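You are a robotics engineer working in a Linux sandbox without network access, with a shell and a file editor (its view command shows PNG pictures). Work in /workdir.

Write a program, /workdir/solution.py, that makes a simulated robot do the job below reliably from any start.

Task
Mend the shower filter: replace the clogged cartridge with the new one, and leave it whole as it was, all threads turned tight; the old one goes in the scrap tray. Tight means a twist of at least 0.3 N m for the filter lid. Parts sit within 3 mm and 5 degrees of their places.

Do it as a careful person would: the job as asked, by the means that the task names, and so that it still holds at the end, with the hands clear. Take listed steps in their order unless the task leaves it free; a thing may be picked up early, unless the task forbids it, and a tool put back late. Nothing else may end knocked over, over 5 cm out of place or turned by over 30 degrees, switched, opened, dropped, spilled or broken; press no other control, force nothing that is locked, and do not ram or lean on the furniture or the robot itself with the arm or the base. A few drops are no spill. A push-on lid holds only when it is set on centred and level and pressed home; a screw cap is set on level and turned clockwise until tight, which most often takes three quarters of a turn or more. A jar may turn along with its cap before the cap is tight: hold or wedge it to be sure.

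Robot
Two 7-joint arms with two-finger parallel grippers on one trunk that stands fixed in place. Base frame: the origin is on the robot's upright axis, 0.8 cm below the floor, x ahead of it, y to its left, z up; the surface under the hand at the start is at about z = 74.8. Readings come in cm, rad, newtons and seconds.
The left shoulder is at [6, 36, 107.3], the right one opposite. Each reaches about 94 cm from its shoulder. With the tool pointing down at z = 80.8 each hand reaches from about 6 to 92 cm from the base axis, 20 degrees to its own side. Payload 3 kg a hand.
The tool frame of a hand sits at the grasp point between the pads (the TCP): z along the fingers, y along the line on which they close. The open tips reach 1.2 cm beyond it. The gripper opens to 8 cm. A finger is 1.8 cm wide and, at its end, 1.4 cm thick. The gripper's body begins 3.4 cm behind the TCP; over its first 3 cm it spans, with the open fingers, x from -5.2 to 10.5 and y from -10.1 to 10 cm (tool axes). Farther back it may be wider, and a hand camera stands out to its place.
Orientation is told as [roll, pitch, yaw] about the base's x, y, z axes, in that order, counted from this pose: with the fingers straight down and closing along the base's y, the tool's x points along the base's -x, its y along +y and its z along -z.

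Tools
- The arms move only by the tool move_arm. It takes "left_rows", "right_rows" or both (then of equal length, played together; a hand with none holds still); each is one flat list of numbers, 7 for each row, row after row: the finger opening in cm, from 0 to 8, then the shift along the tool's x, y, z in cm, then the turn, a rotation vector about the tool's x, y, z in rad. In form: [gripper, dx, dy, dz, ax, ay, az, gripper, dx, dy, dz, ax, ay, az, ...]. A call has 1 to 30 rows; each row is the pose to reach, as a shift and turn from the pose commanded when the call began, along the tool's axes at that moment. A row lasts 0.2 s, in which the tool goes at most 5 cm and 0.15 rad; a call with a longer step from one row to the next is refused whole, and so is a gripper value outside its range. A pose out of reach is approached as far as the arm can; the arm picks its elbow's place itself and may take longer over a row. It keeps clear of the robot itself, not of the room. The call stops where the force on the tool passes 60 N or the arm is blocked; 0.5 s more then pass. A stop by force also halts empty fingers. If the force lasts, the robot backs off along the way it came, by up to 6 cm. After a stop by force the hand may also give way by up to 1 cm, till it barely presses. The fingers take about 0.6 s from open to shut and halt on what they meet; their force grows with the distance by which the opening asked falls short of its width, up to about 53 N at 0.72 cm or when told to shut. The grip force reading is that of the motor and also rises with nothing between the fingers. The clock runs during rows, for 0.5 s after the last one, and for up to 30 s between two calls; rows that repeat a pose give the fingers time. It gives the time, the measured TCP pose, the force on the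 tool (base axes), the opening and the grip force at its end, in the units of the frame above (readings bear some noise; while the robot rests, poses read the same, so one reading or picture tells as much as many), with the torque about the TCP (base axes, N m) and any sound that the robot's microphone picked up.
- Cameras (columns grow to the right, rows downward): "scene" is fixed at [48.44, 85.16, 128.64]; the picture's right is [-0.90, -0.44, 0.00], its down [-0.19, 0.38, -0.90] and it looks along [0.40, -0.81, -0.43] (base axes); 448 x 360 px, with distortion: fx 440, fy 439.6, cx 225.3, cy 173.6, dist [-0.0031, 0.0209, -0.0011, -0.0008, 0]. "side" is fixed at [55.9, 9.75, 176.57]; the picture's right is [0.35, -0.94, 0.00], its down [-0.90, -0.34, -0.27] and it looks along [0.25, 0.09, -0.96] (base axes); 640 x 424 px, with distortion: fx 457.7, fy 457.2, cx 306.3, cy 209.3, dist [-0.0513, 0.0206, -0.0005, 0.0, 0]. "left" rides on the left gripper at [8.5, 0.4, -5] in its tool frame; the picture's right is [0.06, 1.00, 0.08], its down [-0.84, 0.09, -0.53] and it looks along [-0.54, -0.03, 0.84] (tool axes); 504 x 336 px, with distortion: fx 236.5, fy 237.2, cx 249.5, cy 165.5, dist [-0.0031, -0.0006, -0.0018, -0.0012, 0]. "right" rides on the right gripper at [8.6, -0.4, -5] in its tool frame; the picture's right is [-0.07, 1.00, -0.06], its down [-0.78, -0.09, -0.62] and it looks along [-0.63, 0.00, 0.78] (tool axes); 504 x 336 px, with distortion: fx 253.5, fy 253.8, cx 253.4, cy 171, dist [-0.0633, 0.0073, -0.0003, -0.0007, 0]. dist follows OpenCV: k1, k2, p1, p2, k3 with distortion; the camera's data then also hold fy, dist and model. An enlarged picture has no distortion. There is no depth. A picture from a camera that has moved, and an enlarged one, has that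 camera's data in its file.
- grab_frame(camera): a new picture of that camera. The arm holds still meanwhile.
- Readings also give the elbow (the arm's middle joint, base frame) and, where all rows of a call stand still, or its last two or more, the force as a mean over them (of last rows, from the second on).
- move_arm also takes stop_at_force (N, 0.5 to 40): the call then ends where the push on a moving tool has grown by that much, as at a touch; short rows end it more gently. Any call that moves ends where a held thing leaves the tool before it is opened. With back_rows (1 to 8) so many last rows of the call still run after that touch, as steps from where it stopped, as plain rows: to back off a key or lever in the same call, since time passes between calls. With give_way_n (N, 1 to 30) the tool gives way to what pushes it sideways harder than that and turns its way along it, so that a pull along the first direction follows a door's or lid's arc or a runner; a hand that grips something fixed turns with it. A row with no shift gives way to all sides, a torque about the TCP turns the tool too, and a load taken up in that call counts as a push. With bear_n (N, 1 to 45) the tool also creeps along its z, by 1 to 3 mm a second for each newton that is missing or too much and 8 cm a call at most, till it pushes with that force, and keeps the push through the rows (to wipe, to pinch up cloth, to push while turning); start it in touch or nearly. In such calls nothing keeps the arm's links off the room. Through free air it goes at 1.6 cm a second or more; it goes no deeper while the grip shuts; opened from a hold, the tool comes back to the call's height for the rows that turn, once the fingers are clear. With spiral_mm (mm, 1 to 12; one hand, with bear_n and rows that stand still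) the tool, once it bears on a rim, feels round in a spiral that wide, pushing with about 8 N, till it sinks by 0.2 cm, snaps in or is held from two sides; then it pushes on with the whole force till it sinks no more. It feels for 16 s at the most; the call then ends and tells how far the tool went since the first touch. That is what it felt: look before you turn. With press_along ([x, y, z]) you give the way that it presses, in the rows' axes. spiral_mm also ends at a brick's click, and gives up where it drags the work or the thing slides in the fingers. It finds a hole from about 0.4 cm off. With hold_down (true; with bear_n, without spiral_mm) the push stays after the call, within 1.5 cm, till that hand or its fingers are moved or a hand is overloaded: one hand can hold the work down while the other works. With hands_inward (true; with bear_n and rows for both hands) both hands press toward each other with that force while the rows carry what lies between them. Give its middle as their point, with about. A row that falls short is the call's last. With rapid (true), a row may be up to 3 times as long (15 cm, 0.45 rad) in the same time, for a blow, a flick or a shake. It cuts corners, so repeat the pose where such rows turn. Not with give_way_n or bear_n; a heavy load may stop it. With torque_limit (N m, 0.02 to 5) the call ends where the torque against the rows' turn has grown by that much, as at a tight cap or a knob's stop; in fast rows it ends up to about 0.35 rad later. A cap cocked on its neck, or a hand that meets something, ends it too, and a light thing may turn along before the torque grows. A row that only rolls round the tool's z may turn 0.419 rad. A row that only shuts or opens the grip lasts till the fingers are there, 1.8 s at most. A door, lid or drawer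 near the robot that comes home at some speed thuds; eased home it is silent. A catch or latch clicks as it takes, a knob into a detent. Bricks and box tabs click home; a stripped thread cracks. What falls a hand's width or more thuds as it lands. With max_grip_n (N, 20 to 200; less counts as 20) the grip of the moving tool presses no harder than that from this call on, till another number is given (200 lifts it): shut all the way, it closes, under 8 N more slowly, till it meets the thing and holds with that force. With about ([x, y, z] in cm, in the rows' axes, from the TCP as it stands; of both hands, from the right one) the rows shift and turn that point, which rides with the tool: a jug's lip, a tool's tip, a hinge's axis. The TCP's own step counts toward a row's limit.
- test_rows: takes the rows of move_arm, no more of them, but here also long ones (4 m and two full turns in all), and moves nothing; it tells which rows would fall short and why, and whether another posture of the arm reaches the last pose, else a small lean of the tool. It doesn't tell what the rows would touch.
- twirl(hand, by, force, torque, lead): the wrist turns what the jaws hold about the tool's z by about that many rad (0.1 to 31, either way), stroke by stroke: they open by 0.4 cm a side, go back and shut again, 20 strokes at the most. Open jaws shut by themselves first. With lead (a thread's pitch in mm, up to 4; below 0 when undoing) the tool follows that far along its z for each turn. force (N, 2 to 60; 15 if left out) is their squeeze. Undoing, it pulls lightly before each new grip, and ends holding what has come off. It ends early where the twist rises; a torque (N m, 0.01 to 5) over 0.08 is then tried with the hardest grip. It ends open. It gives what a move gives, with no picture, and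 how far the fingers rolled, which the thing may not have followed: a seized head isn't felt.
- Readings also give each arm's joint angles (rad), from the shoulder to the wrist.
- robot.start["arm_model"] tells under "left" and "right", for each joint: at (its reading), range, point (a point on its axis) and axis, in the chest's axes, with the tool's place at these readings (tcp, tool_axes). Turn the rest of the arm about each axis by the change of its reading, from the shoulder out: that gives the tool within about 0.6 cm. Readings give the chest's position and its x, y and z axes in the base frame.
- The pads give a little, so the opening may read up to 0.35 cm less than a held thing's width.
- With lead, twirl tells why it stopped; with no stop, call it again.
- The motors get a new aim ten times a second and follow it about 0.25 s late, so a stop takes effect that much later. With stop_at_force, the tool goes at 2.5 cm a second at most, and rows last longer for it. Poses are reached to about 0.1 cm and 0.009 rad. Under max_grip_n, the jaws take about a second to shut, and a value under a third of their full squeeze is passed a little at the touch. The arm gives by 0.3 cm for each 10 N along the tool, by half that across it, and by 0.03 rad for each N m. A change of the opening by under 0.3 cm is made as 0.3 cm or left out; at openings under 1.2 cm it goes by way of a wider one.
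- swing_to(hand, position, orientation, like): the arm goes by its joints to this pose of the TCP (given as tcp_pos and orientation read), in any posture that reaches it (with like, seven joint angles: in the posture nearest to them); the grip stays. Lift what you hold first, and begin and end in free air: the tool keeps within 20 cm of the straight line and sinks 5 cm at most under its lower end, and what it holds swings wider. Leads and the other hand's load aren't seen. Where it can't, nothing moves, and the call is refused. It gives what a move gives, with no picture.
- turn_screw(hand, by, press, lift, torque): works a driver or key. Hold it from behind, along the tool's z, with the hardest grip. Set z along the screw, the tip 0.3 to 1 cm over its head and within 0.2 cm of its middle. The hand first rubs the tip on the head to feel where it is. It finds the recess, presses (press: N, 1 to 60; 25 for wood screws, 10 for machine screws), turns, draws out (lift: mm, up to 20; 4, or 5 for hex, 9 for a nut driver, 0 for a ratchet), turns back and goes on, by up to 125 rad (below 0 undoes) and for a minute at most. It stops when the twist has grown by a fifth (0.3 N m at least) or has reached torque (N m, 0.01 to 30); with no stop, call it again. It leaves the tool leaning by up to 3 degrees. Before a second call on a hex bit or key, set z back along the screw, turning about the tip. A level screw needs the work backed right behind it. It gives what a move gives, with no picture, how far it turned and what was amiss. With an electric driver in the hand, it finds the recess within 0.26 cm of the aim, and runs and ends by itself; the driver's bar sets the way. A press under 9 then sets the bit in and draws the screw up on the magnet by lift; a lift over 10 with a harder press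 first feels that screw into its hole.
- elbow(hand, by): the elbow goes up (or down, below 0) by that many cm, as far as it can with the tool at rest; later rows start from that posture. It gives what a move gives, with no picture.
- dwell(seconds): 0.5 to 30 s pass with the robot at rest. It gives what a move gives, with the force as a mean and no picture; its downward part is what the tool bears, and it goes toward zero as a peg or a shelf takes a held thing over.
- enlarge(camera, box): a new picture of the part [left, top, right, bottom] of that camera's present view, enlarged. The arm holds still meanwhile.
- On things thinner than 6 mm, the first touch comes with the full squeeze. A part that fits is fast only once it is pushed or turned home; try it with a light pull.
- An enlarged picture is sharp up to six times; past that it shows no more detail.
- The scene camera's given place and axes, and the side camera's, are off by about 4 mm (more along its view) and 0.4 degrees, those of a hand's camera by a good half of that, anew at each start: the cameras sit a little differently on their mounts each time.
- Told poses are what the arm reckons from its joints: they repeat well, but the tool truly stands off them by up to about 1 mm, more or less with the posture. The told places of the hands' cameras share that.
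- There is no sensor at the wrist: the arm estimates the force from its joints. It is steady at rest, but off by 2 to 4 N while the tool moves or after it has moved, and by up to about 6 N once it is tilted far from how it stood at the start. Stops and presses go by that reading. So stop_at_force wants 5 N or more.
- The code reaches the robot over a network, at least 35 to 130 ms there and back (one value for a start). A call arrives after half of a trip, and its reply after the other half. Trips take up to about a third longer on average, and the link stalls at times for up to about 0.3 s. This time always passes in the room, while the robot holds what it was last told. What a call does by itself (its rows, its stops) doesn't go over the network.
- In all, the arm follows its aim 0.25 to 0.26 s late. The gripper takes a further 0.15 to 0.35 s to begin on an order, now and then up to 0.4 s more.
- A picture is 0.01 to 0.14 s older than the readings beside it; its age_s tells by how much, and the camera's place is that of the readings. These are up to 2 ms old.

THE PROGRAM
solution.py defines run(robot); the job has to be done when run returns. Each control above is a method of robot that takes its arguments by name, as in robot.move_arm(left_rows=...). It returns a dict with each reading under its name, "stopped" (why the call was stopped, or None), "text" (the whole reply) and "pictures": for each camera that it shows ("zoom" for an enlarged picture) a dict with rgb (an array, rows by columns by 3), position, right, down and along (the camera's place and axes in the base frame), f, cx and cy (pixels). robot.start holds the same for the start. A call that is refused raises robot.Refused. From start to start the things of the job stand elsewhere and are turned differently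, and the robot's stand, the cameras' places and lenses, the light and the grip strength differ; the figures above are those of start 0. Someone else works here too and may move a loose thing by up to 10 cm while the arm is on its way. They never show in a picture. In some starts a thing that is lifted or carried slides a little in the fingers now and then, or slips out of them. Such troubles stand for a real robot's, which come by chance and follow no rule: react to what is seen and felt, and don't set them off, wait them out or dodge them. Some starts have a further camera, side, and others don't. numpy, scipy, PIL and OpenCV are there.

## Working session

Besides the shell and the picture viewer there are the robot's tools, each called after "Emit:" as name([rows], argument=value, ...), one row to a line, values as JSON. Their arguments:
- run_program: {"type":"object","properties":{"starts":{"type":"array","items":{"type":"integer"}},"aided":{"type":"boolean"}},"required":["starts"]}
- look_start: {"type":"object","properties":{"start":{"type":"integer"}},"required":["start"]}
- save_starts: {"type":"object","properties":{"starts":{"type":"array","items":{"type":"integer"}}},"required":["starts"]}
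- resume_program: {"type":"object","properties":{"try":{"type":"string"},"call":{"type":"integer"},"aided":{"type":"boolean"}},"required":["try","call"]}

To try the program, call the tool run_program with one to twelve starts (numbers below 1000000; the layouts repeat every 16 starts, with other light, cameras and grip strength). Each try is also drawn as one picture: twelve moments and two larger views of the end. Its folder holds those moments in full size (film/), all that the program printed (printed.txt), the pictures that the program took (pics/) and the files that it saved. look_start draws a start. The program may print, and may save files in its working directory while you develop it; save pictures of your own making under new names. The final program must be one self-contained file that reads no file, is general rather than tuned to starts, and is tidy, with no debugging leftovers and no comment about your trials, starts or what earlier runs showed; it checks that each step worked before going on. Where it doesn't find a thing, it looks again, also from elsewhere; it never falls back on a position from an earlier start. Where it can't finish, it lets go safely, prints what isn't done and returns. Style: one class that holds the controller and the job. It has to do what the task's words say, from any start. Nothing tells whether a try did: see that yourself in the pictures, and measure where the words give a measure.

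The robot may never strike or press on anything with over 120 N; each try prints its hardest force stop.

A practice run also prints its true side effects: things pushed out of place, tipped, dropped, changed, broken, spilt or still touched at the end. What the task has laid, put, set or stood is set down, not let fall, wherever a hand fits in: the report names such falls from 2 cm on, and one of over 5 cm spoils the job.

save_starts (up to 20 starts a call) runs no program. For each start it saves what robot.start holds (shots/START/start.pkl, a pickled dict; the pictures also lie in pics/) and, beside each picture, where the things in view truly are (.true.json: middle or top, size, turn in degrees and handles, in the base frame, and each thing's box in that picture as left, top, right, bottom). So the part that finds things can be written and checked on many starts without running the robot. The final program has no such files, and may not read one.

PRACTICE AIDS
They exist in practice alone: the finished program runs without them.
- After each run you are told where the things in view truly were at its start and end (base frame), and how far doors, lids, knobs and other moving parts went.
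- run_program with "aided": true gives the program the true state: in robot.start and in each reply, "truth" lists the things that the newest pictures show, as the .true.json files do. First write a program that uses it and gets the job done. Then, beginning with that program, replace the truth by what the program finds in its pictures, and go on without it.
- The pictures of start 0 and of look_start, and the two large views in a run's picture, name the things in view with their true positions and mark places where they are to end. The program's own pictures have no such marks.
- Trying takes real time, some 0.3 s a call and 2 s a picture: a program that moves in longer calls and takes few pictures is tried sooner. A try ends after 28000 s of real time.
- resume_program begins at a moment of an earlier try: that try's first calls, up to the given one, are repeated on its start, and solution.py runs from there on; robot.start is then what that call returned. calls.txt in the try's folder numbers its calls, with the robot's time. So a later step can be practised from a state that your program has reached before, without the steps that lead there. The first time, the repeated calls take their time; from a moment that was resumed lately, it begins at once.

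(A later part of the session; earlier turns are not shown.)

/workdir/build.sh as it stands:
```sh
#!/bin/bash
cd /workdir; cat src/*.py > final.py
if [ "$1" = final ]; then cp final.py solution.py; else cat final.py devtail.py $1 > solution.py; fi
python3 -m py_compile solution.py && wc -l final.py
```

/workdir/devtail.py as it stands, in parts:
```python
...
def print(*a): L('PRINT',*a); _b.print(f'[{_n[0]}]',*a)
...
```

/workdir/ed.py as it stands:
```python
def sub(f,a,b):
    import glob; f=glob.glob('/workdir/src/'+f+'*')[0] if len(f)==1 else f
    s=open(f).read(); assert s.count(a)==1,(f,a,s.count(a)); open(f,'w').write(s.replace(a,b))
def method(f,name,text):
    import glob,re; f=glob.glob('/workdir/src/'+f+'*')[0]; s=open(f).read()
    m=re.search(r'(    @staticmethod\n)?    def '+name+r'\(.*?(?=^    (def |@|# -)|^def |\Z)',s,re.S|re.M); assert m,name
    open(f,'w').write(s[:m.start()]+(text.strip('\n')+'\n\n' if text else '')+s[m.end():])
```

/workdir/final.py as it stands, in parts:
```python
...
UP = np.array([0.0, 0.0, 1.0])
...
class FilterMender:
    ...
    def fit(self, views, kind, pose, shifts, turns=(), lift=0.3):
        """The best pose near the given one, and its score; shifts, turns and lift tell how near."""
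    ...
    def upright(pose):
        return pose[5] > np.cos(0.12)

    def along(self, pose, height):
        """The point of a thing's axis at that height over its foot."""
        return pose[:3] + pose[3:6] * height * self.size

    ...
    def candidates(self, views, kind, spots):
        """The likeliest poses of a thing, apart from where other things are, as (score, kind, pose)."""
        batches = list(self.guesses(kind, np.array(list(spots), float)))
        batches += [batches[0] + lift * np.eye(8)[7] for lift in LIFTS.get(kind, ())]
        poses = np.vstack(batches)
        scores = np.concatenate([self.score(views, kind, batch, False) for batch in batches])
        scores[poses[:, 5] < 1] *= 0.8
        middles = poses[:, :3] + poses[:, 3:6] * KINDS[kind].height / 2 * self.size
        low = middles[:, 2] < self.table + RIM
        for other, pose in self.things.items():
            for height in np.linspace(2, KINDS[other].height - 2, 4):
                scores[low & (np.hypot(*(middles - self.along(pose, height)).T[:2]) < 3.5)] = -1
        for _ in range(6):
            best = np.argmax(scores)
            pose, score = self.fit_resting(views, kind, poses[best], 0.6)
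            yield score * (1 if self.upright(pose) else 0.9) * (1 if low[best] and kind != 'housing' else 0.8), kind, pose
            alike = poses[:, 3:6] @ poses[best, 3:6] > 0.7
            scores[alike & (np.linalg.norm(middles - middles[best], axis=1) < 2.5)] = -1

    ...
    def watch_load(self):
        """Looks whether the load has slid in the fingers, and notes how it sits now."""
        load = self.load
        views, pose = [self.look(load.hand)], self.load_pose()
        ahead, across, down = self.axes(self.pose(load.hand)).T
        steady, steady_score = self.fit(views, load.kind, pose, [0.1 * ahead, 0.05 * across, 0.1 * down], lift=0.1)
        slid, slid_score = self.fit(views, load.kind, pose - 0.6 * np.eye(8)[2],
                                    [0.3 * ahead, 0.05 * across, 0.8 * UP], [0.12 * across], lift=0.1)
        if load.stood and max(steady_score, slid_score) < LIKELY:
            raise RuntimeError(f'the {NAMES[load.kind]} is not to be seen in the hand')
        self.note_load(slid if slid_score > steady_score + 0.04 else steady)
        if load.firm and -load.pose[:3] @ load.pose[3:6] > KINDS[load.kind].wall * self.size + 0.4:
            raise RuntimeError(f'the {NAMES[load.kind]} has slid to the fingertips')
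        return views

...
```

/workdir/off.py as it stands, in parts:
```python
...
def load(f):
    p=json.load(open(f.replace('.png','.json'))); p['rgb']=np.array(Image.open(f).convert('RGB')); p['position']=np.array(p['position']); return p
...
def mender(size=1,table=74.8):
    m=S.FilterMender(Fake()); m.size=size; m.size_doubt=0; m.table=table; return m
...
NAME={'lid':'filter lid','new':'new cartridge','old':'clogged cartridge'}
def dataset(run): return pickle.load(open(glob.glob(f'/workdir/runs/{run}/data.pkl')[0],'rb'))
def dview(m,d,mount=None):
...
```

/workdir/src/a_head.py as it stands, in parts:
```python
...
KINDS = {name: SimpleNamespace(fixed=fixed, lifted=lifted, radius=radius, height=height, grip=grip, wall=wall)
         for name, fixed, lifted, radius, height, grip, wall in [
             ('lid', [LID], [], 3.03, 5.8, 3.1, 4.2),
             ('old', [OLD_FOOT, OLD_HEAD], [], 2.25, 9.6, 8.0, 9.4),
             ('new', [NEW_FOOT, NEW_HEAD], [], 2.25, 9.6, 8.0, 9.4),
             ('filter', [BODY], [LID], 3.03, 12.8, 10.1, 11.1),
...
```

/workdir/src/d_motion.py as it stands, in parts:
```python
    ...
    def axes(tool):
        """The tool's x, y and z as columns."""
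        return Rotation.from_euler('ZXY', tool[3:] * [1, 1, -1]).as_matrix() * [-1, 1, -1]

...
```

```bash
cd /workdir && cat > sz7.py <<'E'
from off import *
from multiprocessing import Pool
np.set_printoptions(precision=2,suppress=True,linewidth=200,floatmode='fixed')
runs=[r.split('/')[-1] for p in('056','057','058','060') for r in glob.glob(f'runs/{p}*')]
def job(run):
    out=[]
    for d in dataset(run):
        if not d['fits']: continue
        k,pr,p,c=d['fits'][0]
        if c!='watch_load' or pr[5]<0.9: continue
        t=d['truth'].get(NAME.get(k,'filter housing'))
        if t is None or t['n']!=d['n']: continue
        m=mender(d['size'],d['table']); v=[dview(m,d)]
        ahead,across,down=m.axes(d['tool']).T
        a=m.fit(v,k,pr,[0.1*ahead,0.05*across,0.1*down],lift=0.1)
        b,c=(m.fit(v,k,pr-0.6*np.eye(8)[2],[0.3*ahead,0.05*across,0.8*S.UP],[s*across],lift=0.1) for s in(0.01,0.12))
        out.append((run,d['n'],k,t['tilt'],[(s,np.degrees(np.arccos(min(q[5],1))),m.along(q,S.KINDS[k].height/2)-t['centre']) for q,s in(a,b,c)]))
    return out
if __name__=='__main__':
    rows=sum(Pool(8).map(job,runs),[]); pickle.dump(rows,open('sz7.pkl','wb'))
    for costs in [(0,9,.04),(0,.04,.14),(0,.04,9),(0,.06,.14),(0,.03,.14)]:
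        E=[];bad=[]
        for run,n,k,tilt,f in rows:
            i=np.argmax([x[0]-c for x,c in zip(f,costs)]); e=f[i][2]; E.append([np.hypot(*e[:2]),abs(e[2]),abs(f[i][1]-tilt)])
            if E[-1][0]>0.35 or E[-1][1]>0.6 or E[-1][2]>5: bad.append((run[:3]+run[9:],n,k,tilt,i,np.round(E[-1],1).tolist()))
        E=np.array(E); print(costs,len(E),E.mean(0),np.percentile(E,97,axis=0),len(bad))
        if costs in[(0,9,.04),(0,.04,.14)]: print(bad)
E
nproc; OMP_NUM_THREADS=1 OPENBLAS_NUM_THREADS=1 python3 sz7.py | sed 's/np.int64//g'
```

```text
2
(0, 9, 0.04) 519 [0.14 0.84 0.56] [0.48 2.55 2.92] 194
[('056129', 44, 'filter', 0, (0), [0.2, 2.4, 0.1]), ('056129', 46, 'filter', 2, (0), [0.3, 2.2, 1.8]), ('056129', 394, 'filter', 0, (0), [0.0, 2.4, 0.4]), ('056129', 396, 'filter', 1, (0), [0.1, 2.4, 0.8]), ('056132', 30, 'filter', 0, (2), [0.1, 2.3, 0.8]), ('056132', 61, 'filter', 1, (0), [0.2, 1.3, 0.6]), ('056132', 63, 'filter', 1, (2), [0.5, 1.5, 0.8]), ('056132', 448, 'filter', 0, (0), [0.0, 2.4, 0.1]), ('056132', 450, 'filter', 0, (0), [0.1, 2.3, 0.0]), ('056136', 32, 'filter', 1, (0), [0.3, 2.2, 0.9]), ('056136', 34, 'filter', 1, (0), [0.2, 2.3, 1.0]), ('056131', 30, 'filter', 1, (0), [0.1, 2.0, 0.9]), ('056131', 32, 'filter', 1, (0), [0.3, 2.0, 0.8]), ('056131', 401, 'filter', 0, (0), [0.1, 2.1, 0.1]), ('056131', 403, 'filter', 0, (0), [0.0, 2.1, 0.1]), ('056126', 31, 'filter', 0, (0), [0.2, 2.0, 0.1]), ('056126', 33, 'filter', 1, (0), [0.2, 1.8, 0.6]), ('056126', 449, 'filter', 0, (0), [0.1, 2.2, 0.1]), ('056126', 451, 'filter', 0, (0), [0.1, 2.1, 0.1]), ('056127', 32, 'filter', 1, (2), [0.2, 2.0, 2.3]), ('056127', 34, 'filter', 3, (0), [0.3, 2.1, 2.5]), ('056127', 416, 'filter', 0, (0), [0.0, 2.2, 0.1]), ('056127', 418, 'filter', 0, (0), [0.0, 2.2, 0.0]), ('056135',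 31, 'filter', 0, (0), [0.1, 2.2, 0.0]), ('056135', 33, 'filter', 0, (0), [0.1, 2.2, 0.0]), ('056135', 270, 'lid', 8, (0), [0.3, 0.3, 7.7]), ('056135', 508, 'filter', 0, (0), [0.1, 2.2, 0.1]), ('056135', 510, 'filter', 0, (0), [0.1, 2.2, 0.1]), ('056134', 30, 'filter', 1, (0), [0.0, 2.5, 0.6]), ('056134', 32, 'filter', 0, (0), [0.2, 2.3, 0.1]), ('056134', 488, 'filter', 0, (0), [0.1, 2.4, 0.0]), ('056134', 490, 'filter', 0, (0), [0.1, 2.3, 0.0]), ('056115', 43, 'filter', 2, (2), [0.5, 2.2, 0.7]), ('056115', 45, 'filter', 4, (2), [0.6, 2.0, 2.1]), ('056115', 249, 'lid', 5, (2), [0.0, 0.2, 7.2]), ('056115', 252, 'lid', 8, (2), [0.5, 0.3, 7.3]), ('056115', 466, 'filter', 0, (0), [0.1, 2.1, 0.1]), ('056115', 468, 'filter', 0, (0), [0.1, 2.1, 0.1]), ('056120', 44, 'filter', 1, (0), [0.4, 2.1, 0.8]), ('056120', 46, 'filter', 1, (0), [0.3, 2.1, 0.8]), ('056120', 865, 'clogged', 0, (0), [0.2, 1.3, 0.1]), ('056120', 867, 'clogged', 0, (0), [0.2, 1.3, 0.3]), ('056120', 1080, 'filter', 0, (0), [0.2, 2.2, 0.2]), ('056120', 1082, 'filter', 0, (0), [0.2, 2.3, 0.2]), ('056117', 31, 'filter', 0, (0), [0.3, 2.5, 0.5]), ('056117', 33, 'filter', 1, (0), [0.2, 2.3, 0.8]), ('056117', 423, 'filter', 0, (0), [0.0, 2.4, 0.2]), ('056117', 425, 'filter', 1, (0), [0.1, 2.4, 0.6]), ('056137', 32, 'filter', 0, (0), [0.3, 2.5, 0.0]), ('056137', 34, 'filter', 0, (0), [0.4, 2.5, 0.0]), ('056137', 66, 'filter', 0, (0), [0.1, 2.4, 0.0]), ('056137', 68, 'filter', 0, (0), [0.1, 2.4, 0.0]), ('056137', 278, 'lid', 8, (0), [0.2, 0.0, 7.8]), ('056137', 295, 'clogged', 0, (0), [0.0, 1.2, 0.1]), ('056137', 297, 'clogged', 1, (0), [0.1, 1.2, 0.4]), ('056137', 515, 'filter', 0, (0), [0.1, 2.4, 0.4]), ('056137', 517, 'filter', 1, (2), [0.0, 2.6, 0.1]), ('057136', 32, 'filter', 1, (0), [0.3, 2.2, 1.0]), ('057136', 34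, 'filter', 1, (0), [0.3, 2.2, 0.9]), ('057136', 476, 'filter', 0, (0), [0.1, 2.1, 0.1]), ('057136', 478, 'filter', 0, (0), [0.1, 2.1, 0.1]), ('057132', 30, 'filter', 1, (2), [0.2, 2.2, 1.7]), ('057132', 32, 'filter', 3, (0), [0.2, 2.3, 3.0]), ('057132', 526, 'filter', 0, (0), [0.0, 2.4, 0.0]), ('057132', 528, 'filter', 0, (0), [0.1, 2.3, 0.0]), ('057126', 31, 'filter', 0, (0), [0.2, 1.9, 0.2]), ('057126', 33, 'filter', 0, (0), [0.2, 1.8, 0.3]), ('057126', 390, 'lid', 1, (2), [0.5, 0.3, 3.6]), ('057126', 566, 'filter', 0, (0), [0.1, 2.2, 0.2]), ('057126', 568, 'filter', 0, (0), [0.1, 2.2, 0.4]), ('057120', 44, 'filter', 1, (0), [0.5, 2.2, 0.6]), ('057120', 46, 'filter', 0, (0), [0.4, 2.1, 0.2]), ('057120', 184, 'lid', 27, (0), [0.4, 0.2, 2.0]), ('057120', 224, 'old', 1, (2), [0.5, 0.6, 0.2]), ('057120', 493, 'filter', 0, (0), [0.2, 2.2, 0.4]), ('057120', 495, 'filter', 0, (0), [0.2, 2.1, 0.3]), ('058145', 30, 'filter', 0, (0), [0.3, 2.4, 0.2]), ('058145', 32, 'filter', 1, (0), [0.2, 2.3, 0.6]), ('058145', 393, 'filter', 0, (0), [0.2, 2.4, 0.3]), ('058145', 413, 'filter', 0, (0), [0.1, 2.2, 0.2]), ('058145', 415, 'filter', 1, (0), [0.2, 2.2, 0.6]), ('058147', 30, 'filter', 0, (2), [0.8, 2.7, 0.2]), ('058147', 32, 'filter', 0, (0), [0.8, 2.7, 0.1]), ('058147', 36, 'filter', 0, (0), [0.8, 2.7, 0.1]), ('058147', 67, 'filter', 0, (0), [0.1, 2.1, 0.1]), ('058147', 69, 'filter', 0, (0), [0.1, 2.3, 0.2]), ('058147', 362, 'loaded', 0, (2), [0.2, 1.4, 0.9]), ('058147', 364, 'loaded', 1, (0), [0.1, 1.5, 0.8]), ('058147', 398, 'filter', 0, (2), [0.1, 2.2, 1.4]), ('058147', 400, 'filter', 2, (0), [0.1, 2.2, 1.8]), ('058147', 549, 'filter', 0, (2), [0.1, 2.1, 2.3]), ('058147', 551, 'filter', 2, (2), [0.0, 2.4, 0.4]), ('058141', 30, 'filter', 0, (0), [0.3, 2.5, 0.1]), ('058141', 32, 'filter',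 0, (0), [0.3, 2.6, 0.1]), ('058141', 470, 'filter', 0, (0), [0.1, 2.5, 0.1]), ('058141', 472, 'filter', 0, (0), [0.2, 2.4, 0.1]), ('058148', 30, 'filter', 0, (0), [0.1, 2.4, 0.2]), ('058148', 32, 'filter', 0, (0), [0.1, 2.4, 0.3]), ('058148', 418, 'filter', 0, (0), [0.1, 2.3, 0.5]), ('058148', 420, 'filter', 1, (0), [0.1, 2.4, 0.8]), ('058143', 32, 'filter', 0, (0), [0.2, 1.9, 0.1]), ('058143', 34, 'filter', 0, (0), [0.1, 1.8, 0.2]), ('058143', 421, 'filter', 0, (0), [0.1, 2.2, 0.0]), ('058143', 423, 'filter', 0, (0), [0.1, 2.2, 0.0]), ('058139', 31, 'filter', 0, (0), [0.1, 2.5, 0.1]), ('058139', 33, 'filter', 0, (0), [0.1, 2.5, 0.1]), ('058139', 267, 'lid', 0, (2), [0.2, 0.1, 9.5]), ('058139', 270, 'lid', 9, (0), [0.4, 0.1, 8.9]), ('058144', 42, 'filter', 1, (0), [0.2, 2.5, 0.9]), ('058144', 44, 'filter', 1, (0), [0.2, 2.4, 1.0]), ('058144', 427, 'filter', 0, (0), [0.1, 2.5, 0.3]), ('058144', 429, 'filter', 0, (0), [0.0, 2.5, 0.3]), ('058146', 30, 'filter', 0, (0), [0.2, 2.0, 0.2]), ('058146', 32, 'filter', 0, (0), [0.2, 2.1, 0.1]), ('058146', 450, 'filter', 0, (0), [0.1, 2.2, 0.4]), ('058146', 452, 'filter', 0, (0), [0.2, 2.2, 0.0]), ('058149', 31, 'filter', 0, (2), [0.1, 2.3, 0.5]), ('058149', 33, 'filter', 1, (0), [0.1, 2.4, 0.7]), ('058149', 533, 'filter', 0, (0), [0.1, 2.4, 0.2]), ('058149', 535, 'filter', 0, (0), [0.1, 2.4, 0.3]), ('058142', 31, 'filter', 0, (0), [0.5, 2.4, 0.2]), ('058142', 33, 'filter', 0, (0), [0.5, 2.2, 0.3]), ('058142', 461, 'filter', 0, (0), [0.1, 2.1, 0.2]), ('058142', 463, 'filter', 0, (0), [0.1, 2.1, 0.1]), ('058140', 31, 'filter', 1, (0), [0.8, 2.6, 0.7]), ('058140', 33, 'filter', 1, (2), [1.0, 2.8, 1.2]), ('058140', 425, 'filter', 0, (0), [0.1, 2.5, 0.3]), ('058140', 427, 'filter', 0, (0), [0.0, 2.4, 0.1]), ('058138', 30, 'filter', 0,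 (2), [0.1, 2.7, 3.5]), ('058138', 32, 'filter', 3, (0), [0.1, 2.7, 2.7]), ('058138', 391, 'filter', 0, (0), [0.1, 2.4, 0.3]), ('058138', 393, 'filter', 0, (0), [0.1, 2.3, 0.1]), ('060136', 33, 'filter', 0, (2), [0.3, 2.5, 1.1]), ('060136', 35, 'filter', 1, (0), [0.4, 2.6, 0.9]), ('060136', 379, 'loaded', 0, (0), [0.1, 1.0, 0.3]), ('060136', 381, 'loaded', 0, (0), [0.1, 1.0, 0.2]), ('060136', 541, 'filter', 0, (0), [0.1, 2.0, 0.1]), ('060136', 543, 'filter', 0, (0), [0.1, 2.1, 0.1]), ('060147', 31, 'filter', 0, (2), [0.8, 2.8, 0.3]), ('060147', 33, 'filter', 1, (0), [0.8, 2.7, 0.6]), ('060147', 37, 'filter', 0, (0), [0.8, 2.7, 0.4]), ('060147', 75, 'filter', 0, (0), [0.1, 2.1, 0.2]), ('060147', 77, 'filter', 0, (0), [0.1, 2.3, 0.2]), ('060147', 227, 'lid', 22, (0), [0.5, 0.2, 0.2]), ('060147', 535, 'filter', 0, (2), [0.1, 2.1, 2.1]), ('060147', 537, 'filter', 2, (0), [0.1, 2.3, 1.7]), ('060126', 32, 'filter', 0, (0), [0.2, 1.9, 0.2]), ('060126', 34, 'filter', 0, (0), [0.1, 1.9, 0.2]), ('060126', 594, 'filter', 0, (0), [0.1, 2.3, 0.2]), ('060126', 596, 'filter', 0, (0), [0.2, 2.2, 0.4]), ('060153', 33, 'filter', 1, (0), [0.3, 2.3, 0.8]), ('060153', 35, 'filter', 10, (2), [0.6, 2.0, 6.1]), ('060153', 37, 'filter', 10, (2), [0.6, 2.1, 5.9]), ('060153', 68, 'filter', 0, (0), [0.3, 2.3, 0.2]), ('060153', 70, 'filter', 0, (0), [0.3, 2.3, 0.1]), ('060153', 499, 'filter', 0, (0), [0.1, 2.2, 0.3]), ('060153', 502, 'filter', 0, (0), [0.2, 2.3, 0.2]), ('060156', 31, 'filter', 1, (0), [0.2, 2.2, 0.8]), ('060156', 33, 'filter', 0, (2), [0.3, 1.8, 1.3]), ('060156', 459, 'filter', 0, (0), [0.1, 2.4, 0.4]), ('060156', 461, 'filter', 1, (0), [0.1, 2.5, 0.8]), ('060152', 33, 'filter', 0, (0), [0.2, 2.1, 0.4]), ('060152', 35, 'filter', 1, (0), [0.2, 2.1, 0.8]), ('060152', 403, 'loaded', 0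, (0), [0.1, 1.1, 0.3]), ('060152', 405, 'loaded', 1, (0), [0.1, 1.1, 0.7]), ('060152', 644, 'filter', 0, (0), [0.0, 2.2, 0.2]), ('060152', 646, 'filter', 1, (0), [0.2, 2.1, 0.8]), ('060141', 31, 'filter', 1, (0), [0.2, 2.5, 0.9]), ('060141', 33, 'filter', 1, (0), [0.3, 2.6, 1.0]), ('060141', 542, 'filter', 0, (0), [0.2, 2.5, 0.1]), ('060141', 544, 'filter', 0, (0), [0.2, 2.5, 0.3]), ('060150', 31, 'filter', 1, (0), [0.2, 2.4, 0.8]), ('060150', 33, 'filter', 1, (0), [0.2, 2.3, 0.8]), ('060150', 521, 'filter', 0, (0), [0.1, 2.4, 0.0]), ('060150', 523, 'filter', 0, (0), [0.1, 2.5, 0.0]), ('060139', 32, 'filter', 0, (0), [0.2, 2.4, 0.1]), ('060139', 34, 'filter', 0, (0), [0.2, 2.5, 0.0]), ('060139', 448, 'filter', 0, (0), [0.1, 2.4, 0.2]), ('060139', 450, 'filter', 0, (0), [0.1, 2.5, 0.3]), ('060151', 32, 'filter', 1, (0), [0.2, 2.0, 0.9]), ('060151', 34, 'filter', 1, (0), [0.4, 1.9, 0.9]), ('060151', 538, 'filter', 0, (0), [0.0, 2.2, 0.3]), ('060151', 540, 'filter', 0, (0), [0.1, 2.3, 0.3]), ('060155', 32, 'filter', 0, (2), [0.5, 1.7, 2.2]), ('060155', 34, 'filter', 0, (2), [0.5, 2.0, 2.3]), ('060155', 305, 'lid', 0, (2), [0.1, 0.2, 8.4]), ('060155', 333, 'filter', 0, (0), [0.1, 2.4, 0.1]), ('060155', 335, 'filter', 0, (0), [0.0, 2.4, 0.1]), ('060155', 478, 'filter', 0, (0), [0.1, 2.4, 0.2]), ('060155', 480, 'filter', 0, (0), [0.1, 2.4, 0.2]), ('060154', 31, 'filter', 0, (2), [0.4, 2.9, 0.5]), ('060154', 33, 'filter', 1, (0), [0.4, 2.8, 0.6]), ('060154', 438, 'filter', 0, (0), [0.1, 2.4, 0.1]), ('060154', 440, 'filter', 0, (0), [0.0, 2.4, 0.1])]
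(0, 0.04, 0.14) 519 [0.14 0.85 0.53] [0.48 2.56 2.63] 197
[('056129', 44, 'filter', 0, (0), [0.2, 2.4, 0.1]), ('056129', 46, 'filter', 2, (0), [0.3, 2.2, 1.8]), ('056129', 394, 'filter', 0, (0), [0.0, 2.4, 0.4]), ('056129', 396, 'filter', 1, (0), [0.1, 2.4, 0.8]), ('056132', 30, 'filter', 0, (1), [0.1, 2.3, 0.6]), ('056132', 61, 'filter', 1, (0), [0.2, 1.3, 0.6]), ('056132', 63, 'filter', 1, (1), [0.5, 1.5, 0.8]), ('056132', 448, 'filter', 0, (0), [0.0, 2.4, 0.1]), ('056132', 450, 'filter', 0, (0), [0.1, 2.3, 0.0]), ('056136', 32, 'filter', 1, (0), [0.3, 2.2, 0.9]), ('056136', 34, 'filter', 1, (0), [0.2, 2.3, 1.0]), ('056136', 341, 'old', 1, (1), [0.1, 0.6, 0.1]), ('056131', 30, 'filter', 1, (0), [0.1, 2.0, 0.9]), ('056131', 32, 'filter', 1, (0), [0.3, 2.0, 0.8]), ('056131', 401, 'filter', 0, (0), [0.1, 2.1, 0.1]), ('056131', 403, 'filter', 0, (0), [0.0, 2.1, 0.1]), ('056126', 31, 'filter', 0, (0), [0.2, 2.0, 0.1]), ('056126', 33, 'filter', 1, (0), [0.2, 1.8, 0.6]), ('056126', 449, 'filter', 0, (0), [0.1, 2.2, 0.1]), ('056126', 451, 'filter', 0, (0), [0.1, 2.1, 0.1]), ('056127', 32, 'filter', 1, (0), [0.4, 2.0, 0.7]), ('056127', 34, 'filter', 3, (0), [0.3, 2.1, 2.5]), ('056127', 160, 'lid', 8, (1), [0.1, 0.2, 6.9]), ('056127', 416, 'filter', 0, (0), [0.0, 2.2, 0.1]), ('056127', 418, 'filter', 0, (0), [0.0, 2.2, 0.0]), ('056135', 31, 'filter', 0, (0), [0.1, 2.2, 0.0]), ('056135', 33, 'filter', 0, (0), [0.1, 2.2, 0.0]), ('056135', 270, 'lid', 8, (0), [0.3, 0.3, 7.7]), ('056135', 508, 'filter', 0, (0), [0.1, 2.2, 0.1]), ('056135', 510, 'filter', 0, (0), [0.1, 2.2, 0.1]), ('056134', 30, 'filter', 1, (0), [0.0, 2.5, 0.6]), ('056134', 32, 'filter', 0, (0), [0.2, 2.3, 0.1]), ('056134', 488, 'filter', 0, (0), [0.1, 2.4, 0.0]), ('056134', 490, 'filter', 0, (0), [0.1, 2.3, 0.0]),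 ('056115', 43, 'filter', 2, (0), [0.4, 2.1, 1.8]), ('056115', 45, 'filter', 4, (0), [0.4, 2.2, 3.9]), ('056115', 252, 'lid', 8, (1), [0.5, 0.3, 7.3]), ('056115', 466, 'filter', 0, (0), [0.1, 2.1, 0.1]), ('056115', 468, 'filter', 0, (0), [0.1, 2.1, 0.1]), ('056120', 44, 'filter', 1, (0), [0.4, 2.1, 0.8]), ('056120', 46, 'filter', 1, (0), [0.3, 2.1, 0.8]), ('056120', 865, 'clogged', 0, (0), [0.2, 1.3, 0.1]), ('056120', 867, 'clogged', 0, (0), [0.2, 1.3, 0.3]), ('056120', 1080, 'filter', 0, (0), [0.2, 2.2, 0.2]), ('056120', 1082, 'filter', 0, (0), [0.2, 2.3, 0.2]), ('056117', 31, 'filter', 0, (0), [0.3, 2.5, 0.5]), ('056117', 33, 'filter', 1, (0), [0.2, 2.3, 0.8]), ('056117', 423, 'filter', 0, (0), [0.0, 2.4, 0.2]), ('056117', 425, 'filter', 1, (0), [0.1, 2.4, 0.6]), ('056137', 32, 'filter', 0, (0), [0.3, 2.5, 0.0]), ('056137', 34, 'filter', 0, (0), [0.4, 2.5, 0.0]), ('056137', 66, 'filter', 0, (0), [0.1, 2.4, 0.0]), ('056137', 68, 'filter', 0, (0), [0.1, 2.4, 0.0]), ('056137', 278, 'lid', 8, (0), [0.2, 0.0, 7.8]), ('056137', 280, 'lid', 8, (0), [0.2, 0.1, 7.6]), ('056137', 295, 'clogged', 0, (0), [0.0, 1.2, 0.1]), ('056137', 297, 'clogged', 1, (0), [0.1, 1.2, 0.4]), ('056137', 515, 'filter', 0, (0), [0.1, 2.4, 0.4]), ('056137', 517, 'filter', 1, (1), [0.0, 2.5, 0.0]), ('057136', 32, 'filter', 1, (0), [0.3, 2.2, 1.0]), ('057136', 34, 'filter', 1, (0), [0.3, 2.2, 0.9]), ('057136', 476, 'filter', 0, (0), [0.1, 2.1, 0.1]), ('057136', 478, 'filter', 0, (0), [0.1, 2.1, 0.1]), ('057132', 30, 'filter', 1, (0), [0.2, 2.3, 0.7]), ('057132', 32, 'filter', 3, (0), [0.2, 2.3, 3.0]), ('057132', 526, 'filter', 0, (0), [0.0, 2.4, 0.0]), ('057132', 528, 'filter', 0, (0), [0.1, 2.3, 0.0]), ('057126', 31, 'filter', 0, (0), [0.2, 1.9, 0.2]), ('057126', 33, 'filter', 0, (0), [0.2, 1.8, 0.3]),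 ('057126', 566, 'filter', 0, (0), [0.1, 2.2, 0.2]), ('057126', 568, 'filter', 0, (0), [0.1, 2.2, 0.4]), ('057120', 44, 'filter', 1, (0), [0.5, 2.2, 0.6]), ('057120', 46, 'filter', 0, (0), [0.4, 2.1, 0.2]), ('057120', 175, 'lid', 6, (1), [0.4, 0.2, 4.3]), ('057120', 184, 'lid', 27, (0), [0.4, 0.2, 2.0]), ('057120', 224, 'old', 1, (1), [0.5, 0.6, 0.4]), ('057120', 493, 'filter', 0, (0), [0.2, 2.2, 0.4]), ('057120', 495, 'filter', 0, (0), [0.2, 2.1, 0.3]), ('058145', 30, 'filter', 0, (0), [0.3, 2.4, 0.2]), ('058145', 32, 'filter', 1, (0), [0.2, 2.3, 0.6]), ('058145', 393, 'filter', 0, (0), [0.2, 2.4, 0.3]), ('058145', 413, 'filter', 0, (0), [0.1, 2.2, 0.2]), ('058145', 415, 'filter', 1, (0), [0.2, 2.2, 0.6]), ('058147', 30, 'filter', 0, (1), [0.8, 2.7, 0.1]), ('058147', 32, 'filter', 0, (0), [0.8, 2.7, 0.1]), ('058147', 36, 'filter', 0, (0), [0.8, 2.7, 0.1]), ('058147', 67, 'filter', 0, (0), [0.1, 2.1, 0.1]), ('058147', 69, 'filter', 0, (0), [0.1, 2.3, 0.2]), ('058147', 193, 'lid', 0, (1), [0.4, 0.3, 0.2]), ('058147', 362, 'loaded', 0, (1), [0.2, 1.4, 0.8]), ('058147', 364, 'loaded', 1, (0), [0.1, 1.5, 0.8]), ('058147', 398, 'filter', 0, (1), [0.1, 2.2, 1.3]), ('058147', 400, 'filter', 2, (0), [0.1, 2.2, 1.8]), ('058147', 549, 'filter', 0, (1), [0.1, 2.2, 1.6]), ('058147', 551, 'filter', 2, (1), [0.0, 2.4, 0.6]), ('058141', 30, 'filter', 0, (0), [0.3, 2.5, 0.1]), ('058141', 32, 'filter', 0, (0), [0.3, 2.6, 0.1]), ('058141', 470, 'filter', 0, (0), [0.1, 2.5, 0.1]), ('058141', 472, 'filter', 0, (0), [0.2, 2.4, 0.1]), ('058148', 30, 'filter', 0, (0), [0.1, 2.4, 0.2]), ('058148', 32, 'filter', 0, (0), [0.1, 2.4, 0.3]), ('058148', 418, 'filter', 0, (0), [0.1, 2.3, 0.5]), ('058148', 420, 'filter', 1, (0), [0.1, 2.4, 0.8]), ('058143', 32, 'filter', 0, (0), [0.2, 1.9, 0.1]), ('058143',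 34, 'filter', 0, (0), [0.1, 1.8, 0.2]), ('058143', 421, 'filter', 0, (0), [0.1, 2.2, 0.0]), ('058143', 423, 'filter', 0, (0), [0.1, 2.2, 0.0]), ('058139', 31, 'filter', 0, (0), [0.1, 2.5, 0.1]), ('058139', 33, 'filter', 0, (0), [0.1, 2.5, 0.1]), ('058139', 267, 'lid', 0, (1), [0.3, 0.1, 9.1]), ('058139', 270, 'lid', 9, (0), [0.4, 0.1, 8.9]), ('058144', 42, 'filter', 1, (0), [0.2, 2.5, 0.9]), ('058144', 44, 'filter', 1, (0), [0.2, 2.4, 1.0]), ('058144', 427, 'filter', 0, (0), [0.1, 2.5, 0.3]), ('058144', 429, 'filter', 0, (0), [0.0, 2.5, 0.3]), ('058146', 30, 'filter', 0, (0), [0.2, 2.0, 0.2]), ('058146', 32, 'filter', 0, (0), [0.2, 2.1, 0.1]), ('058146', 450, 'filter', 0, (0), [0.1, 2.2, 0.4]), ('058146', 452, 'filter', 0, (0), [0.2, 2.2, 0.0]), ('058149', 31, 'filter', 0, (1), [0.1, 2.3, 0.5]), ('058149', 33, 'filter', 1, (0), [0.1, 2.4, 0.7]), ('058149', 533, 'filter', 0, (0), [0.1, 2.4, 0.2]), ('058149', 535, 'filter', 0, (0), [0.1, 2.4, 0.3]), ('058142', 31, 'filter', 0, (0), [0.5, 2.4, 0.2]), ('058142', 33, 'filter', 0, (0), [0.5, 2.2, 0.3]), ('058142', 461, 'filter', 0, (0), [0.1, 2.1, 0.2]), ('058142', 463, 'filter', 0, (0), [0.1, 2.1, 0.1]), ('058140', 31, 'filter', 1, (0), [0.8, 2.6, 0.7]), ('058140', 33, 'filter', 1, (0), [0.9, 2.8, 0.8]), ('058140', 425, 'filter', 0, (0), [0.1, 2.5, 0.3]), ('058140', 427, 'filter', 0, (0), [0.0, 2.4, 0.1]), ('058138', 30, 'filter', 0, (0), [0.1, 2.5, 0.2]), ('058138', 32, 'filter', 3, (1), [0.2, 2.9, 1.9]), ('058138', 391, 'filter', 0, (0), [0.1, 2.4, 0.3]), ('058138', 393, 'filter', 0, (0), [0.1, 2.3, 0.1]), ('060136', 33, 'filter', 0, (1), [0.3, 2.5, 0.9]), ('060136', 35, 'filter', 1, (0), [0.4, 2.6, 0.9]), ('060136', 379, 'loaded', 0, (0), [0.1, 1.0, 0.3]), ('060136', 381, 'loaded', 0, (0), [0.1, 1.0, 0.2]), ('060136', 541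, 'filter', 0, (0), [0.1, 2.0, 0.1]), ('060136', 543, 'filter', 0, (0), [0.1, 2.1, 0.1]), ('060147', 31, 'filter', 0, (1), [0.8, 2.7, 0.3]), ('060147', 33, 'filter', 1, (0), [0.8, 2.7, 0.6]), ('060147', 37, 'filter', 0, (0), [0.8, 2.7, 0.4]), ('060147', 75, 'filter', 0, (0), [0.1, 2.1, 0.2]), ('060147', 77, 'filter', 0, (0), [0.1, 2.3, 0.2]), ('060147', 217, 'lid', 0, (1), [0.5, 0.3, 0.3]), ('060147', 227, 'lid', 22, (0), [0.5, 0.2, 0.2]), ('060147', 535, 'filter', 0, (0), [0.1, 2.1, 0.2]), ('060147', 537, 'filter', 2, (0), [0.1, 2.3, 1.7]), ('060126', 32, 'filter', 0, (0), [0.2, 1.9, 0.2]), ('060126', 34, 'filter', 0, (0), [0.1, 1.9, 0.2]), ('060126', 594, 'filter', 0, (0), [0.1, 2.3, 0.2]), ('060126', 596, 'filter', 0, (0), [0.2, 2.2, 0.4]), ('060153', 33, 'filter', 1, (0), [0.3, 2.3, 0.8]), ('060153', 35, 'filter', 10, (0), [0.6, 4.2, 9.9]), ('060153', 37, 'filter', 10, (0), [0.7, 4.3, 9.9]), ('060153', 68, 'filter', 0, (0), [0.3, 2.3, 0.2]), ('060153', 70, 'filter', 0, (0), [0.3, 2.3, 0.1]), ('060153', 499, 'filter', 0, (0), [0.1, 2.2, 0.3]), ('060153', 502, 'filter', 0, (0), [0.2, 2.3, 0.2]), ('060156', 31, 'filter', 1, (0), [0.2, 2.2, 0.8]), ('060156', 33, 'filter', 0, (1), [0.3, 1.9, 1.0]), ('060156', 459, 'filter', 0, (0), [0.1, 2.4, 0.4]), ('060156', 461, 'filter', 1, (0), [0.1, 2.5, 0.8]), ('060152', 33, 'filter', 0, (0), [0.2, 2.1, 0.4]), ('060152', 35, 'filter', 1, (0), [0.2, 2.1, 0.8]), ('060152', 403, 'loaded', 0, (0), [0.1, 1.1, 0.3]), ('060152', 405, 'loaded', 1, (0), [0.1, 1.1, 0.7]), ('060152', 644, 'filter', 0, (0), [0.0, 2.2, 0.2]), ('060152', 646, 'filter', 1, (0), [0.2, 2.1, 0.8]), ('060141', 31, 'filter', 1, (0), [0.2, 2.5, 0.9]), ('060141', 33, 'filter', 1, (0), [0.3, 2.6, 1.0]), ('060141', 542, 'filter', 0, (0), [0.2, 2.5, 0.1]), ('060141', 544,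 'filter', 0, (0), [0.2, 2.5, 0.3]), ('060150', 31, 'filter', 1, (0), [0.2, 2.4, 0.8]), ('060150', 33, 'filter', 1, (0), [0.2, 2.3, 0.8]), ('060150', 521, 'filter', 0, (0), [0.1, 2.4, 0.0]), ('060150', 523, 'filter', 0, (0), [0.1, 2.5, 0.0]), ('060139', 32, 'filter', 0, (0), [0.2, 2.4, 0.1]), ('060139', 34, 'filter', 0, (0), [0.2, 2.5, 0.0]), ('060139', 448, 'filter', 0, (0), [0.1, 2.4, 0.2]), ('060139', 450, 'filter', 0, (0), [0.1, 2.5, 0.3]), ('060151', 32, 'filter', 1, (0), [0.2, 2.0, 0.9]), ('060151', 34, 'filter', 1, (0), [0.4, 1.9, 0.9]), ('060151', 538, 'filter', 0, (0), [0.0, 2.2, 0.3]), ('060151', 540, 'filter', 0, (0), [0.1, 2.3, 0.3]), ('060155', 32, 'filter', 0, (0), [0.5, 2.3, 0.0]), ('060155', 34, 'filter', 0, (1), [0.4, 2.3, 1.3]), ('060155', 333, 'filter', 0, (0), [0.1, 2.4, 0.1]), ('060155', 335, 'filter', 0, (0), [0.0, 2.4, 0.1]), ('060155', 478, 'filter', 0, (0), [0.1, 2.4, 0.2]), ('060155', 480, 'filter', 0, (0), [0.1, 2.4, 0.2]), ('060154', 31, 'filter', 0, (1), [0.4, 2.9, 0.4]), ('060154', 33, 'filter', 1, (0), [0.4, 2.8, 0.6]), ('060154', 438, 'filter', 0, (0), [0.1, 2.4, 0.1]), ('060154', 440, 'filter', 0, (0), [0.0, 2.4, 0.1])]
(0, 0.04, 9) 519 [0.14 0.85 0.53] [0.49 2.56 2.63] 199
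(0, 0.06, 0.14) 519 [0.14 0.85 0.54] [0.47 2.56 2.72] 198
(0, 0.03, 0.14) 519 [0.14 0.85 0.54] [0.48 2.59 2.63] 197
```

```bash
cd /workdir && python3 - <<'E'
import pickle,numpy as np
for run,n,k,tilt,f in pickle.load(open('sz7.pkl','rb')):
    if f[2][0]>f[0][0]+0.04 and abs(f[2][1]-f[0][1])>3:
        print(run[:3],run[9:],n,k,'true',tilt,*['%.2f/%.0f'%x[:2] for x in f])
E
```

```text
056 136 304 lid true 5 0.33/6 0.32/6 0.39/10
056 136 341 old true 1 0.31/0 0.44/1 0.39/4
056 127 32 filter true 1 0.34/0 0.35/0 0.44/3
056 127 160 lid true 8 0.18/0 0.36/1 0.41/8
056 135 267 lid true 3 0.23/0 0.23/0 0.30/7
056 115 249 lid true 5 0.23/0 0.29/2 0.37/12
056 137 280 lid true 8 0.25/0 0.26/1 0.31/5
057 126 390 lid true 1 0.31/0 0.32/1 0.35/5
057 120 175 lid true 6 0.26/0 0.37/2 0.42/3
058 138 30 filter true 0 0.38/0 0.42/1 0.45/4
060 153 35 filter true 10 0.10/0 0.12/1 0.17/16
060 153 37 filter true 10 0.12/0 0.11/1 0.16/16
060 155 305 lid true 0 0.30/0 0.32/1 0.35/8
```

```bash
cd /workdir && cp -r src src_060 && python3 - <<'E'
from ed import *
sub('e',"""        slid, slid_score = self.fit(views, load.kind, pose - 0.6 * np.eye(8)[2],
                                    [0.3 * ahead, 0.05 * across, 0.8 * UP], [0.12 * across], lift=0.1)
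""","""        sway = 0.025 if load.stood and load.kind == 'lid' else 0.12  # a lid hangs too short to swing far
        slid, slid_score = self.fit(views, load.kind, pose - 0.6 * np.eye(8)[2],
                                    [0.3 * ahead, 0.05 * across, 0.8 * UP], [sway * across], lift=0.1)
""")
sub('c',"""            yield score * (1 if self.upright(pose) else 0.9) * (1 if low[best] and kind != 'housing' else 0.8), kind, pose
""","""            odds = (1 if self.upright(pose) else 0.9) * (1 if low[best] and kind != 'housing' else 0.8)
            yield score * odds, kind, pose
""")
E
./build.sh final; awk 'length>120' final.py; python3 - <<'E'
import ast,re
s=open('/workdir/final.py').read(); t=ast.parse(s)
names=[n.id for x in t.body if isinstance(x,ast.Assign) for tg in x.targets for n in ast.walk(tg) if isinstance(n,ast.Name)]
names+=[f.name for c in t.body if isinstance(c,ast.ClassDef) for f in c.body if isinstance(f,ast.FunctionDef)]
print([n for n in names if len(re.findall(r'\b'+n+r'\b',s))<2])
E
python3 -m pyflakes final.py 2>&1 | head
```

```text
1225 final.py
['__init__']
python3.13: No module named pyflakes
```

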